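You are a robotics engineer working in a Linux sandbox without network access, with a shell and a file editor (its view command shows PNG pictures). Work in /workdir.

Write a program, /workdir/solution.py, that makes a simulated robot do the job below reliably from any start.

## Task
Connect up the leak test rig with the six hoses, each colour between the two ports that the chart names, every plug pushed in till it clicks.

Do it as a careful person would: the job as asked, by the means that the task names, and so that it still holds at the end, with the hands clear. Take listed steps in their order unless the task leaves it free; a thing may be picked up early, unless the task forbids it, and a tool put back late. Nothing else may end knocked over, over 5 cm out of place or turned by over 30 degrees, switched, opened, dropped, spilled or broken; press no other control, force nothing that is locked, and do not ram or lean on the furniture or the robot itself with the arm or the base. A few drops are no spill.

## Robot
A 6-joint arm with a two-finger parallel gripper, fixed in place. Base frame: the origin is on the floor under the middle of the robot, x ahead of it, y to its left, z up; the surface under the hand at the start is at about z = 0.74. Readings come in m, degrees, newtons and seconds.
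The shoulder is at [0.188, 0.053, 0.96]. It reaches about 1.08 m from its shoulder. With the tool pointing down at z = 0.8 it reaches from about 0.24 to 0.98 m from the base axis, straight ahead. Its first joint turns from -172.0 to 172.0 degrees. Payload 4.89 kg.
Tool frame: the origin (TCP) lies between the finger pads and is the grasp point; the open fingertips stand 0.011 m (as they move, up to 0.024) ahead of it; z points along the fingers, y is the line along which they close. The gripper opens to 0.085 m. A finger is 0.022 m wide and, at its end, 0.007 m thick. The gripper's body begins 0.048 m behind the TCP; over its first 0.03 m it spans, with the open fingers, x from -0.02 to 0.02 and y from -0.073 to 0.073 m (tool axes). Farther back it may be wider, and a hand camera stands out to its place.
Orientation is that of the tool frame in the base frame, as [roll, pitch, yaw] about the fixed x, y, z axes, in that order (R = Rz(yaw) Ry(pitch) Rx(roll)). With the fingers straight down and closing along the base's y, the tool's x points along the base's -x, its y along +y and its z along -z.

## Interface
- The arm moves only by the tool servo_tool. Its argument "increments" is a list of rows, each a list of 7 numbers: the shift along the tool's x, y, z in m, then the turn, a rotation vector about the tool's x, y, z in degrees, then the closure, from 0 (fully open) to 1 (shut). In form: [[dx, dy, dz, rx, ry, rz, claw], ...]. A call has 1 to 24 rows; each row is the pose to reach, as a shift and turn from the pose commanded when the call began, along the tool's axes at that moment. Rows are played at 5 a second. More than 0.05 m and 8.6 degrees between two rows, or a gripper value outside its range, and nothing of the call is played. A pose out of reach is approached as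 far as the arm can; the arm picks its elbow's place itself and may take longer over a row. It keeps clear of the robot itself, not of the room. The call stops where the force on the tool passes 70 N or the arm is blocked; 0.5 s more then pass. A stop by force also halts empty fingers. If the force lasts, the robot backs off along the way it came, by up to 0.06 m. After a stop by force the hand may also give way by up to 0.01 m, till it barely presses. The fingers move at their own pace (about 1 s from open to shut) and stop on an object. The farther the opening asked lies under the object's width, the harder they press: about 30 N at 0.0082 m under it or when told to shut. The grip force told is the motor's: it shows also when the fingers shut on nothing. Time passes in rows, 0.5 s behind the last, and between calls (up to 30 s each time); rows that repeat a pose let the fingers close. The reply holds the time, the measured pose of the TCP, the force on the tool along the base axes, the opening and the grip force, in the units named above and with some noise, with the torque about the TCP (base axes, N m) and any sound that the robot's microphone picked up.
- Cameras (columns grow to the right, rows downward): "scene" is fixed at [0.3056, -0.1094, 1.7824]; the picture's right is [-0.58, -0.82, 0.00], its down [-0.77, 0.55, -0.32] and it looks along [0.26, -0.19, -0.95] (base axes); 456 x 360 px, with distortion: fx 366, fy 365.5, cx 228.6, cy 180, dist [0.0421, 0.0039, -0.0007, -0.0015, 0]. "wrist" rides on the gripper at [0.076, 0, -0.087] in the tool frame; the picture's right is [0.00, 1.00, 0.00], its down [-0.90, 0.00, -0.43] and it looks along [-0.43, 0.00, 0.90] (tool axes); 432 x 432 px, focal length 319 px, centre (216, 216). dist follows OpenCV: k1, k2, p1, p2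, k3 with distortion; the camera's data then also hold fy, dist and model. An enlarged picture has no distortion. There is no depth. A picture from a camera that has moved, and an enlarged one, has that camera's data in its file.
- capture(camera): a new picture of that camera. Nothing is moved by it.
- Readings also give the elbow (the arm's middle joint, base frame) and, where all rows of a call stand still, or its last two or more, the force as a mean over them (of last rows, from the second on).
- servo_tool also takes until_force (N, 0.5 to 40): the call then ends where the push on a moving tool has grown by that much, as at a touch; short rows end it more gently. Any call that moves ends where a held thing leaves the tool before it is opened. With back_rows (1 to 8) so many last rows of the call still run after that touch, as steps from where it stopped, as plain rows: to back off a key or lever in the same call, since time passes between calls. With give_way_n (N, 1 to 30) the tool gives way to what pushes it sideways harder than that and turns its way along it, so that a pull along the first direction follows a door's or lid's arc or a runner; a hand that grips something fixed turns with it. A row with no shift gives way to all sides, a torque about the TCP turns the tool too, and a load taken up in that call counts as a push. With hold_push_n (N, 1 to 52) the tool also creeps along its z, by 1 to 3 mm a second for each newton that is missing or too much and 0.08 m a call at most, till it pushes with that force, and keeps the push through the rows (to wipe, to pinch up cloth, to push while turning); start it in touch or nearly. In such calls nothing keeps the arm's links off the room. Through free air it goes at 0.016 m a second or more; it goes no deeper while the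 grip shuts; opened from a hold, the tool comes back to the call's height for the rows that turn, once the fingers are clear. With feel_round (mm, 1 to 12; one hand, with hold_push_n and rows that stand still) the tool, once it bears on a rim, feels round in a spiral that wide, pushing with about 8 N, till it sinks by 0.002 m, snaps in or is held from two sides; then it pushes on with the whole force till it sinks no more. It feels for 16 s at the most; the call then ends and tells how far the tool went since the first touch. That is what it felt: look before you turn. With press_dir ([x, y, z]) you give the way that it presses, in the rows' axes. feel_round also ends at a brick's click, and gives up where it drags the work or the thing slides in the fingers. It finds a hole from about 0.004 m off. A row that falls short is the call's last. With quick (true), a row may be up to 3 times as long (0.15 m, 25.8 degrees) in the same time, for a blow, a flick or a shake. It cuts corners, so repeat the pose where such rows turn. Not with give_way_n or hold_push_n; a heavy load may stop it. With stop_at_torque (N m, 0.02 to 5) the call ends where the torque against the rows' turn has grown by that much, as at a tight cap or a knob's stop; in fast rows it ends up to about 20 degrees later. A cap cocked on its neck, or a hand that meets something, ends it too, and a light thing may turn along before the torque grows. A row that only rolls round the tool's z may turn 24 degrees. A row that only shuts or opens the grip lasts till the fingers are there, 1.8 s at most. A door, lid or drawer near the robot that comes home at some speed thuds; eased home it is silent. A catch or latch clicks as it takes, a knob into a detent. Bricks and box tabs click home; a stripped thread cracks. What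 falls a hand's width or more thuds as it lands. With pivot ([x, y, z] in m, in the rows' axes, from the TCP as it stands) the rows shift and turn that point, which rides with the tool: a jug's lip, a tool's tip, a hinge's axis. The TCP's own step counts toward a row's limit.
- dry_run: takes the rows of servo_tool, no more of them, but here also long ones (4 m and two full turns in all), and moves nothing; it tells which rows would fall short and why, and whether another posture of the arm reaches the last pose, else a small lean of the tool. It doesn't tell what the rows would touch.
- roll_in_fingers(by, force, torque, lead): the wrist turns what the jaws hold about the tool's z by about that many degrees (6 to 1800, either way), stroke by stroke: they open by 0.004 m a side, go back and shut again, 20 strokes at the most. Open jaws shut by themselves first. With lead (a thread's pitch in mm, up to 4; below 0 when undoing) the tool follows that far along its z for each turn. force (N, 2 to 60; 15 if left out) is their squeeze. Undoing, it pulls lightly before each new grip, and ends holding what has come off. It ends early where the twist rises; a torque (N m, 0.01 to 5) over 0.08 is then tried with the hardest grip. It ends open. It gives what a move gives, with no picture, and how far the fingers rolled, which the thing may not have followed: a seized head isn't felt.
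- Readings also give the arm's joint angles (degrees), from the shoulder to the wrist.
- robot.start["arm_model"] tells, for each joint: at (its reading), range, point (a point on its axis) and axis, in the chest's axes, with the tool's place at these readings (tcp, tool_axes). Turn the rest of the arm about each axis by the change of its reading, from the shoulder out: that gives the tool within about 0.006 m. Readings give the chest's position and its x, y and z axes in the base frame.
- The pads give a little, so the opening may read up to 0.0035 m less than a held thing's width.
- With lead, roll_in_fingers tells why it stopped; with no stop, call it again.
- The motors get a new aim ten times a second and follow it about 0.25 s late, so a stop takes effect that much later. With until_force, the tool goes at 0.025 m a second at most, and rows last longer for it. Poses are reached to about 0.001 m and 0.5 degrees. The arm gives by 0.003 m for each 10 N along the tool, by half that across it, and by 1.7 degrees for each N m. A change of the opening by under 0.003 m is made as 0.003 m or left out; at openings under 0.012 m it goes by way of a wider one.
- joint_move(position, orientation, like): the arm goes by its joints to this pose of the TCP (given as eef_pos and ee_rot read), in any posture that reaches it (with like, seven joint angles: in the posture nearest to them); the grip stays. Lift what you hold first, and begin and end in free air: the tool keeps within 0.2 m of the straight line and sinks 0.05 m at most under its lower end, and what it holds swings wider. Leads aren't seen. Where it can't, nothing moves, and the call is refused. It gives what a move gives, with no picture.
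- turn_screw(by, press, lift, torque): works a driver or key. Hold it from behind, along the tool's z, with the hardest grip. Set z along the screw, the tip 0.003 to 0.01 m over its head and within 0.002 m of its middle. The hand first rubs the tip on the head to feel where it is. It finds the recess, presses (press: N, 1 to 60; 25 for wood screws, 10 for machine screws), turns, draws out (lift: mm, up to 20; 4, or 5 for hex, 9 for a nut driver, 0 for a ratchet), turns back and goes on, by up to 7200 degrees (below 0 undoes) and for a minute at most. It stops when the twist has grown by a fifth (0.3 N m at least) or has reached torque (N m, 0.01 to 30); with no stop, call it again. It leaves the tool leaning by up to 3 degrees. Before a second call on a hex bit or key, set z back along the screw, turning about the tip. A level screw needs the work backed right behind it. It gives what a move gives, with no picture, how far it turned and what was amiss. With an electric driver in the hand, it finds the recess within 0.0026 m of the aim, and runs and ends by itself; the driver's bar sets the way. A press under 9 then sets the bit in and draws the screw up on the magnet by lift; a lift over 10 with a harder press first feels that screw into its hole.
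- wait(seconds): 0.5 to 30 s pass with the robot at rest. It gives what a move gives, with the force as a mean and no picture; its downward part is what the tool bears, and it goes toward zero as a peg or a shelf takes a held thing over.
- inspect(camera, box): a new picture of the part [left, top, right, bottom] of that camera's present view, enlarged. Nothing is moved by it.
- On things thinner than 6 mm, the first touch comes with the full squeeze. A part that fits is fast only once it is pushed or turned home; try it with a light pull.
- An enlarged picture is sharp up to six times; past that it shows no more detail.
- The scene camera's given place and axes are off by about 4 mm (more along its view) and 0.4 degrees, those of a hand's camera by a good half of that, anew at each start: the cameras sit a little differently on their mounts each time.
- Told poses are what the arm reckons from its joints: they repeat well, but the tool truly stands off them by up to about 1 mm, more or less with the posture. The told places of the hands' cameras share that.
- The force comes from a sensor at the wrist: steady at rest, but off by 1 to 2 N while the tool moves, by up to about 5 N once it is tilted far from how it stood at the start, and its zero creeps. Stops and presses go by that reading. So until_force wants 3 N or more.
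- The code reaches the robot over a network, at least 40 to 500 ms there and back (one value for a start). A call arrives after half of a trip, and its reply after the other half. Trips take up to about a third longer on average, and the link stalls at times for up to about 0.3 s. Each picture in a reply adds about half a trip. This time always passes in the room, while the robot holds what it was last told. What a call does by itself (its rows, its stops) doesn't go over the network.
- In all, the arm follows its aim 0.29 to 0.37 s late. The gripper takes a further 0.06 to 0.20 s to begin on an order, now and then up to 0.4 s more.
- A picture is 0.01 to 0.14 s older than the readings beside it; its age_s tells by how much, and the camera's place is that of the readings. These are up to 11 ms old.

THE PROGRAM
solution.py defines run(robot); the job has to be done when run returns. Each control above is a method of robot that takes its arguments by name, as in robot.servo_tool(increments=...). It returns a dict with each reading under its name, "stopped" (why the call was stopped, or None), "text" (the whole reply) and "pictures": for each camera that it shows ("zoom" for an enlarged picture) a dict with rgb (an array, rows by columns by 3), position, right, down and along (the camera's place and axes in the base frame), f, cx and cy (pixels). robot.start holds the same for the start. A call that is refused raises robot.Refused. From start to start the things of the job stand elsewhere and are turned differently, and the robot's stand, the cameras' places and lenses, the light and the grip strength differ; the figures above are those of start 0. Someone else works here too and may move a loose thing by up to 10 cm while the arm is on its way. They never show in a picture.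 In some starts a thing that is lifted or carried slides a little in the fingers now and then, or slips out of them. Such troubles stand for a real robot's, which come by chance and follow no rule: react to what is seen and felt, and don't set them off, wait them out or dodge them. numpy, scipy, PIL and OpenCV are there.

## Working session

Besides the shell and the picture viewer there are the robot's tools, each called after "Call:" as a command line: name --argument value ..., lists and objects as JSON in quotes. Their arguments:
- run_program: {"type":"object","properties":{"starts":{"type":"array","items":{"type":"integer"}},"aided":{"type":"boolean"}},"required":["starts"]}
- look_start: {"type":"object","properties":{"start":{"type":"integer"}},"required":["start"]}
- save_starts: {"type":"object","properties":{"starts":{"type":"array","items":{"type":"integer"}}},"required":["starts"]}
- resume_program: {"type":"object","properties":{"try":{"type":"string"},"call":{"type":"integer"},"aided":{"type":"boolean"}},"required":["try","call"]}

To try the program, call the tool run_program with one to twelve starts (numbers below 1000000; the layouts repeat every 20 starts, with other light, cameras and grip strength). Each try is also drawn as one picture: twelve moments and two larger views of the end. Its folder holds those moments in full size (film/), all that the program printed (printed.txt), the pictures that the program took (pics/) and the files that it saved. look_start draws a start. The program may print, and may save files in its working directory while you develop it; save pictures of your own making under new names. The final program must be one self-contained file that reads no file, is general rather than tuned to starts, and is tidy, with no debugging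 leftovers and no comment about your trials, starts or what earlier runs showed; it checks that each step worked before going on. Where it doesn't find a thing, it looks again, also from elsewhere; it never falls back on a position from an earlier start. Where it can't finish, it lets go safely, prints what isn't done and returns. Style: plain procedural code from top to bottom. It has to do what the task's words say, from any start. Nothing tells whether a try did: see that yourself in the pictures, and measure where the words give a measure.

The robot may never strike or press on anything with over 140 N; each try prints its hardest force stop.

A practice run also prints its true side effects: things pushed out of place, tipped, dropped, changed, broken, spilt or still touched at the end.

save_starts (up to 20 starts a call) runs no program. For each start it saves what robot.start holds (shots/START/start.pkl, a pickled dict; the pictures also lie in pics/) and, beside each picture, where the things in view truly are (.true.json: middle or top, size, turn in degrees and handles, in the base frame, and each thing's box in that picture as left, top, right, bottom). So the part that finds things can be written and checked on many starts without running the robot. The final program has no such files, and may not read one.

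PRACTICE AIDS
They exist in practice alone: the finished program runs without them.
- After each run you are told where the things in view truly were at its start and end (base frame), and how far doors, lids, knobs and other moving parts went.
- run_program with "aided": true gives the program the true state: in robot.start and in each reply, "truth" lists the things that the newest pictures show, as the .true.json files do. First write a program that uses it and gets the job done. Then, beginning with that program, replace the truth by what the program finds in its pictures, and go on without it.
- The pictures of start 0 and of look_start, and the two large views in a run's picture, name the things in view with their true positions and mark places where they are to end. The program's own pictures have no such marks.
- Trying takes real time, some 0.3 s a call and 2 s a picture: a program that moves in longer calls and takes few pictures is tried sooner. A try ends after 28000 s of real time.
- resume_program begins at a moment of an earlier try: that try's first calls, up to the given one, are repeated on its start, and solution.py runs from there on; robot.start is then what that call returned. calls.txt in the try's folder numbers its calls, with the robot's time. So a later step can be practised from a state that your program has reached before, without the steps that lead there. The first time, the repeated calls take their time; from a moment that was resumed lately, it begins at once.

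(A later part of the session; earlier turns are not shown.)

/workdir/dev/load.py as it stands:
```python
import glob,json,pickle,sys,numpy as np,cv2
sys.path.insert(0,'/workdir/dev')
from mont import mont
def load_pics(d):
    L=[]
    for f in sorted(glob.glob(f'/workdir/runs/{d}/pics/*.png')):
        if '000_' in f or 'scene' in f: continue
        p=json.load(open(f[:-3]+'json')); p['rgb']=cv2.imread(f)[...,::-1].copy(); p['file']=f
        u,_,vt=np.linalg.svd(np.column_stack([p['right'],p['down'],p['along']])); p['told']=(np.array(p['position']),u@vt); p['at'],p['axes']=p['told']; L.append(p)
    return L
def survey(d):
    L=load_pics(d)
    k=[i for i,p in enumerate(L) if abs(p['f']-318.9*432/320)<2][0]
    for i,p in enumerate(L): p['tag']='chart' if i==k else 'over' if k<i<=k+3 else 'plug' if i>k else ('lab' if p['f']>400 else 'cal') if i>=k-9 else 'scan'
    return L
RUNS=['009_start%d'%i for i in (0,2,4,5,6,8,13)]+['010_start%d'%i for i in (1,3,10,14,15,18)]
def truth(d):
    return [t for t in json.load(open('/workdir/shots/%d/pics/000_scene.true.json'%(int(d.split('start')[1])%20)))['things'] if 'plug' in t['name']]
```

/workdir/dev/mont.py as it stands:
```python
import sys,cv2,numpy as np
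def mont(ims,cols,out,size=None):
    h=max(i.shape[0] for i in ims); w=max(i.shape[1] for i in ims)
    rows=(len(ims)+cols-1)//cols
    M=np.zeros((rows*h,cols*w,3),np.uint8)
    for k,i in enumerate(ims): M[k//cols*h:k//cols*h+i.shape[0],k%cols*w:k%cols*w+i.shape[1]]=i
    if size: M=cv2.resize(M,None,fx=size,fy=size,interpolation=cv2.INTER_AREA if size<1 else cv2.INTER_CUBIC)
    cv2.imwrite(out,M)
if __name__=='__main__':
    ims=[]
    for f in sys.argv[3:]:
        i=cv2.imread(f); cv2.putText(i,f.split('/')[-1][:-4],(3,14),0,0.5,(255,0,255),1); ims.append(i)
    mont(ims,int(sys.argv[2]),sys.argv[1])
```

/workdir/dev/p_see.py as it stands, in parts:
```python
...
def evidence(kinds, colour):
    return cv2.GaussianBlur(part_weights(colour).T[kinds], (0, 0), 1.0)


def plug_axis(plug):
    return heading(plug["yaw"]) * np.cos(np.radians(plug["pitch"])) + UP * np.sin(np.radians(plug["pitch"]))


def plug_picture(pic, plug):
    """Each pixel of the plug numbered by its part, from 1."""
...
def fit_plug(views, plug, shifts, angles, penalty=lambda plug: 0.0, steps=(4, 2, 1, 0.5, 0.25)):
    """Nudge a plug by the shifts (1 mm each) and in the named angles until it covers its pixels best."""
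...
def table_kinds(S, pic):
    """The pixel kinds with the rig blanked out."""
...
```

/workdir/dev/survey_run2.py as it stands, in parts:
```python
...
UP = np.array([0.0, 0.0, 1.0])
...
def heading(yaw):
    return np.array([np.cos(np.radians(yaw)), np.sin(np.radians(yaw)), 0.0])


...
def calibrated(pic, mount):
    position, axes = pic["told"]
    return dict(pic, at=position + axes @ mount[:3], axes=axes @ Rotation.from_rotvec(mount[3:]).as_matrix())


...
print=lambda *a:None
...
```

View /workdir/pics/a.png

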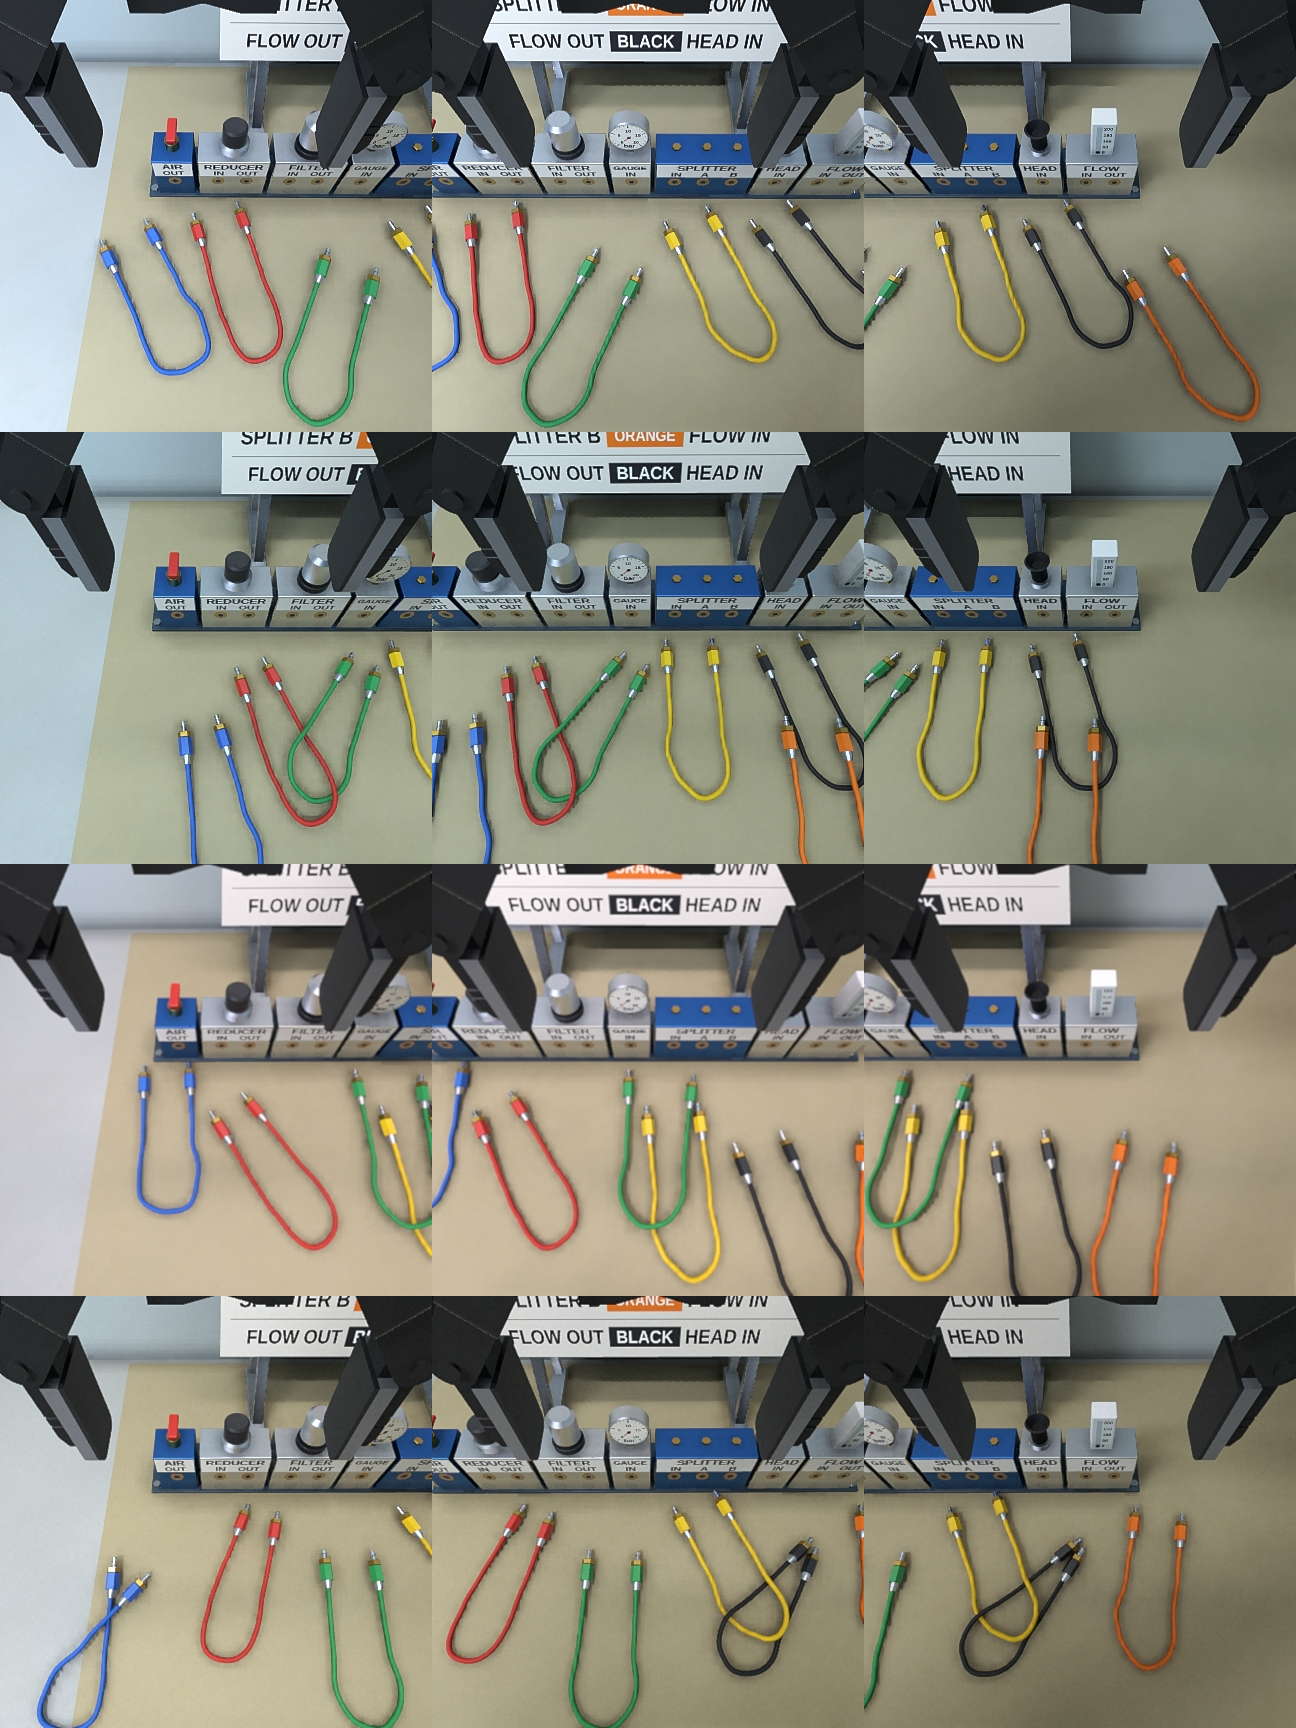

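```bash
cd /workdir/dev; cat > vis.py <<'E'
import numpy as np,cv2
PAL=np.array([[220,30,30],[255,130,0],[240,230,0],[0,170,60],[30,60,255],[0,0,0],[150,100,20],[220,220,255],[128,128,110],[90,0,90]],np.uint8)
def outline(rgb,drawn,col=(255,0,255)):
    o=rgb.copy()
    e=cv2.morphologyEx(drawn,cv2.MORPH_GRADIENT,np.ones((2,2),np.uint8))>0
    o[e]=col; return o
def bright(rgb,S): return np.clip(rgb/S['white']*230,0,255).astype(np.uint8)
E
cat > t4.py <<'E'
from load import *
from vis import *
import time
for f in ('core','ring0','see'): exec(open(f'/workdir/dev/p_{f}.py').read())
ims=[]
for d in RUNS[7:]:
    L=[p for p in pickle.load(open(f'/workdir/runs/{d}/out.pkl','rb')) if p['tag']=='plug']; S=pickle.load(open(f'/workdir/runs/{d}/cal.pkl','rb'))
    for i in range(0,len(L),3):
        P=[calibrated(p,S['mount']) for p in L[i:i+3]]; t=P[0]['true']; c=t['name'].split()[0]; t0=time.time()
        K=[table_kinds(S,p) for p in P]
        h=S['yaw']+(t['yaw']+90-S['yaw']+90)%180-90
        q=dict(colour=c,at=np.array(t['centre'])*[1,1,0]+UP*0.747-0.005*heading(h)+[0.003,-0.003,0],yaw=h+6,pitch=0.,roll=0.)
        q=fit_plug([(p,evidence(k,c)) for p,k in zip(P,K)],q,[heading(h),heading(h+90),UP],['yaw','pitch','roll'])
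        e=q['at']+0.005*plug_axis(q)-t['centre']
        print(d,c,'%.2f'%q['score'],'along %.1f side %.1f z %.1f'%(e@heading(h)*1e3,e@heading(h+90)*1e3,e[2]*1e3),'dyaw %.1f pitch %.1f roll %.0f'%(q['yaw']-h,q['pitch'],q['roll']),t['tilt'],t['centre'][2],'%.1fs'%(time.time()-t0))
        if i==0:
            ims+=[outline(bright(p['rgb'],S),plug_picture(p,q))[::-1,::-1,::-1] for p in P]+[PAL[k][::-1,::-1,::-1] for k in K]
mont(ims,6,'/workdir/pics/a.png',0.55)
E
python3 t4.py
```

```text
010_start1 green 0.76 along 2.0 side -0.7 z 1.1 dyaw 0.0 pitch -4.5 roll 0 86 0.748 1.2s
010_start1 red 0.79 along 1.4 side -0.5 z 1.0 dyaw 0.0 pitch 0.0 roll 2 90 0.747 1.0s
010_start1 orange 0.82 along 0.4 side -1.7 z 1.2 dyaw 0.5 pitch 0.0 roll 0 90 0.747 1.4s
010_start3 red 0.71 along -0.8 side -0.7 z 0.7 dyaw 0.0 pitch -6.5 roll 58 85 0.748 0.8s
010_start3 green 0.82 along -0.4 side -1.5 z 0.2 dyaw 0.0 pitch 0.0 roll 64 90 0.747 1.1s
010_start3 blue 0.83 along -0.4 side -0.7 z 0.2 dyaw 0.0 pitch -0.5 roll 0 90 0.747 1.1s
010_start10 yellow 0.81 along 0.7 side 0.6 z -0.5 dyaw 0.0 pitch -0.5 roll 0 90 0.747 1.3s
010_start10 green 0.79 along 1.3 side -0.3 z -0.5 dyaw 0.0 pitch 0.5 roll 2 90 0.747 1.4s
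010_start10 orange 0.83 along 0.6 side 0.2 z -0.2 dyaw 0.5 pitch 0.5 roll 2 90 0.747 1.3s
010_start14 yellow 0.83 along -0.7 side 1.9 z 0.0 dyaw 1.0 pitch 0.0 roll 2 90 0.747 1.2s
010_start14 green 0.83 along -0.5 side 1.6 z -0.5 dyaw 0.5 pitch 0.0 roll 4 90 0.747 1.2s
010_start14 red 0.80 along 0.3 side 2.2 z -0.0 dyaw 0.5 pitch -0.5 roll 60 90 0.747 1.2s
010_start15 blue 0.76 along -0.5 side 0.8 z 0.7 dyaw 0.0 pitch 8.0 roll 62 98 0.749 1.2s
010_start15 yellow 0.77 along 0.6 side 1.1 z -0.3 dyaw 0.0 pitch -3.0 roll -4 88 0.748 0.9s
010_start15 red 0.82 along -0.3 side 0.1 z -0.3 dyaw 0.5 pitch 0.0 roll 62 90 0.747 1.0s
010_start18 blue 0.79 along 0.7 side -1.5 z -0.3 dyaw -0.5 pitch -3.0 roll 2 87 0.748 1.1s
010_start18 red 0.80 along 0.3 side -1.7 z 0.5 dyaw -0.5 pitch -0.5 roll 2 90 0.747 1.1s
010_start18 green 0.82 along -0.5 side -1.0 z 0.8 dyaw 0.0 pitch 0.5 roll 2 90 0.747 1.4s
```

View /workdir/pics/a.png

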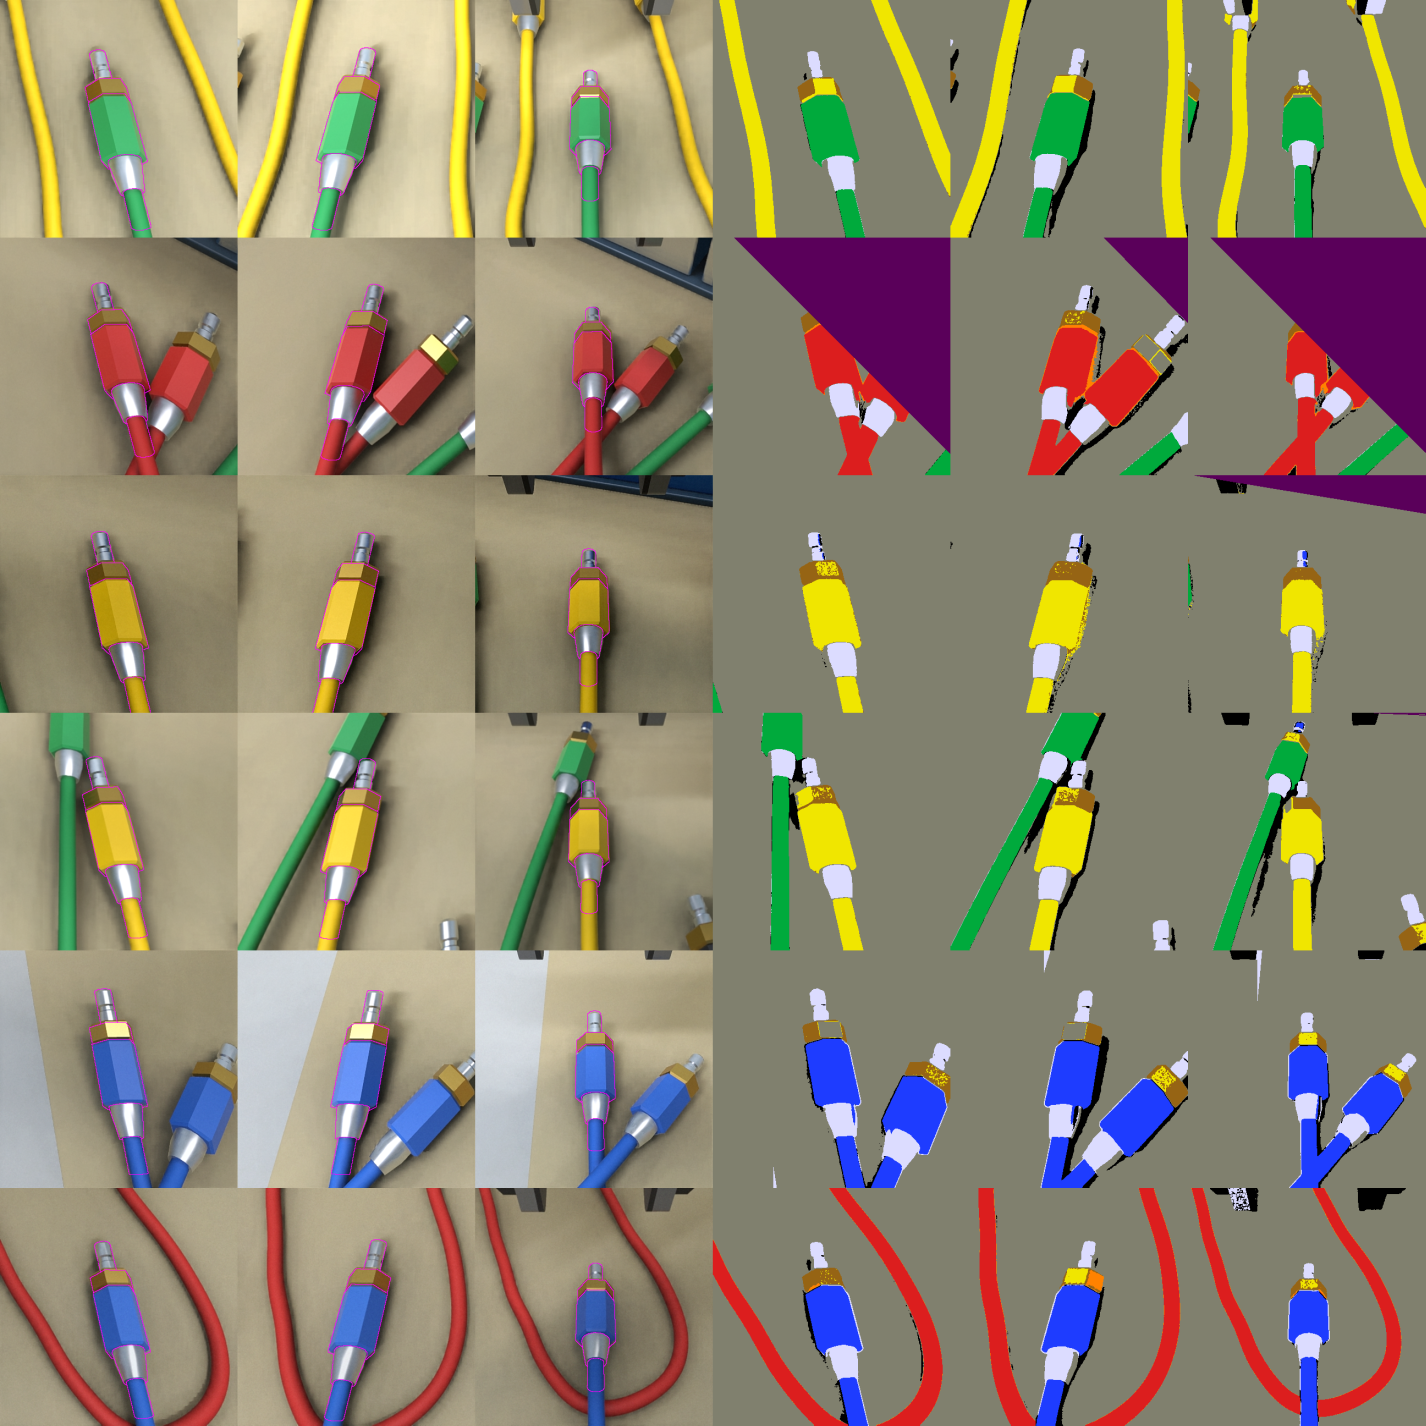

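```bash
cd /workdir; python3 - <<'E'
import pickle,numpy as np
from scipy.spatial.transform import Rotation
for k in range(0,20,3):
    s=pickle.load(open(f'shots/{k}/start.pkl','rb')); w=s['pictures']['wrist']
    R=Rotation.from_euler('xyz',s['ee_rot'],degrees=True).as_matrix()
    print(k,[x for x in w if x not in('rgb','position','right','down','along')],round(w['f'],1),w['cx'],(R.T@(np.array(w['position'])-s['eef_pos'])).round(4),(R.T@w['along']).round(3),w['rgb'].shape,s['eef_pos'])
print([ (j['range']) for j in s['arm_model']['joints']] if isinstance(s['arm_model'],dict) and 'joints' in s['arm_model'] else str(s['arm_model'])[:900])
print(list(s.keys()))
E
cat runs/008_start8/printed.txt | head -40; grep -n -i "snap" -B3 -A3 runs/00[345]_start0/printed.txt | cut -c1-260 | head -40
```

```text
0 ['f', 'cx', 'cy', 'age_s'] 318.9 216.0 [ 0.0761  0.001  -0.0876] [-0.432 -0.001  0.902] (432, 432, 3) [0.3506, -0.3536, 1.0582]
3 ['f', 'cx', 'cy', 'age_s'] 318.9 216.0 [ 0.0763  0.0014 -0.0879] [-0.43   0.     0.903] (432, 432, 3) [0.5926, -0.0256, 1.0626]
6 ['f', 'cx', 'cy', 'age_s'] 318.9 216.0 [ 0.0763  0.0015 -0.088 ] [-0.43  -0.     0.903] (432, 432, 3) [0.4057, 0.1747, 1.0451]
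9 ['f', 'cx', 'cy', 'age_s'] 318.9 216.0 [ 0.0762 -0.0011 -0.0882] [-0.431  0.002  0.903] (432, 432, 3) [0.3371, -0.4375, 1.101]
12 ['f', 'cx', 'cy', 'age_s'] 318.9 216.0 [ 0.0771  0.0003 -0.0877] [-0.43   0.     0.903] (432, 432, 3) [0.3468, 0.2708, 1.0975]
15 ['f', 'cx', 'cy', 'age_s'] 318.9 216.0 [ 0.0758  0.0011 -0.0876] [-0.431 -0.     0.902] (432, 432, 3) [0.4878, -0.4053, 1.0871]
18 ['f', 'cx', 'cy', 'age_s'] 318.9 216.0 [ 0.0766 -0.001  -0.0879] [-0.43   0.001  0.903] (432, 432, 3) [0.453, 0.3054, 1.092]
{'at': [22.25, -1.31, 0.0, 98.78, 97.56, 90.04, 22.25], 'range': [[-170.0, 170.0], [-95.0, 112.0], [0.0, 0.0], [2.0, 164.0], [-66.0, 273.0], [-170.0, 170.0], [-175.0, 175.0]], 'point': [[0.06, 0.0, 0.0], [0.0078, 0.1277, 0.0], [0.0078, 0.1277, 0.0], [0.0483, 0.0028, 0.4249], [0.4081, 0.1499, 0.3739], [0.36, 0.2675, 0.3739], [0.4527, 0.3053, 0.2741]], 'axis': [[0.0, 0.0, 1.0], [-0.3786, 0.9256, 0.0], [0.0, 0.0, 0.0], [-0.3786, 0.9256, 0.0], [0.3786, -0.9256, 0.0], [-0.9256, -0.3786, -0.0016], [0.0017, -0.0001, -1.0]], 'slides': [False, False, False, False, False, False, False], 'tcp': [0.453, 0.3053, 0.1321], 'tool_axes': [[-1.0, 0.0001, -0.0017], [0.0001, 1.0, -0.0001], [0.0017, -0.0001, -1.0]]}
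['stopped', 'text', 'time_s', 'eef_pos', 'ee_rot', 'wrist_force', 'torque', 'opening', 'grip_force', 'joint angles', 'elbow', 'chest position', 'chest axes', 'pictures', 'arm_model']
251.41841972418982 173.6831873458603
251.41841972418982 173.6831873458603
runs/005_start0/printed.txt-8-('50.7 [0.6975, -0.1734, 0.7997] [179.9, -0.8, 179.8] [-11.8, 0.0, -1.7] [-0.02, 0.13, 0.0] 0.016 29.7', ['mean force: [-11.54, 0.05, -1.67]'], ['mean force', "joints allow a turn about the tool's z of"])
runs/005_start0/printed.txt-9-('52.5 [0.6983, -0.173, 0.7999] [179.9, -1.0, 179.7] [-15.5, 0.0, -0.8] [-0.07, 0.19, 0.01] 0.016 30.1', ['mean force: [-15.47, 0.1, -0.81]'], ['mean force', "joints allow a turn about the tool's z of"])
runs/005_start0/printed.txt-10-[([0.667, -0.247, 0.747], -124.0, 90), ([0.703, -0.173, 0.78], -90.0, 89)]
runs/005_start0/printed.txt:11:('54.6 [0.7028, -0.1732, 0.7994] [179.9, -0.7, 179.8] [-9.8, 0.0, -1.8] [-0.01, 0.14, 0.03] 0.016 29.7', ['mean force: [-10.99, 0.33, -1.46]', 'heard: snap'], ['mean force', "joints allow a turn about the tool's z of", 'heard'])
runs/005_start0/printed.txt-12-('56.4 [0.7029, -0.1733, 0.7994] [179.8, -0.8, 179.8] [-14.0, 1.3, -0.1] [-0.01, 0.16, 0.06] 0.016 29.7', ['mean force: [-13.9, 1.16, -0.23]'], ['mean force', "joints allow a turn about the tool's z of"])
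runs/005_start0/printed.txt-13-('58.1 [0.703, -0.1733, 0.7995] [179.8, -1.0, 179.8] [-18.2, 0.9, 0.9] [-0.01, 0.18, 0.05] 0.016 29.7', ['mean force: [-18.38, 0.82, 0.78]'], ['mean force', "joints allow a turn about the tool's z of"])
runs/005_start0/printed.txt-14-[([0.669, -0.246, 0.747], -125.0, 90), ([0.708, -0.173, 0.78], -90.0, 89)]
```

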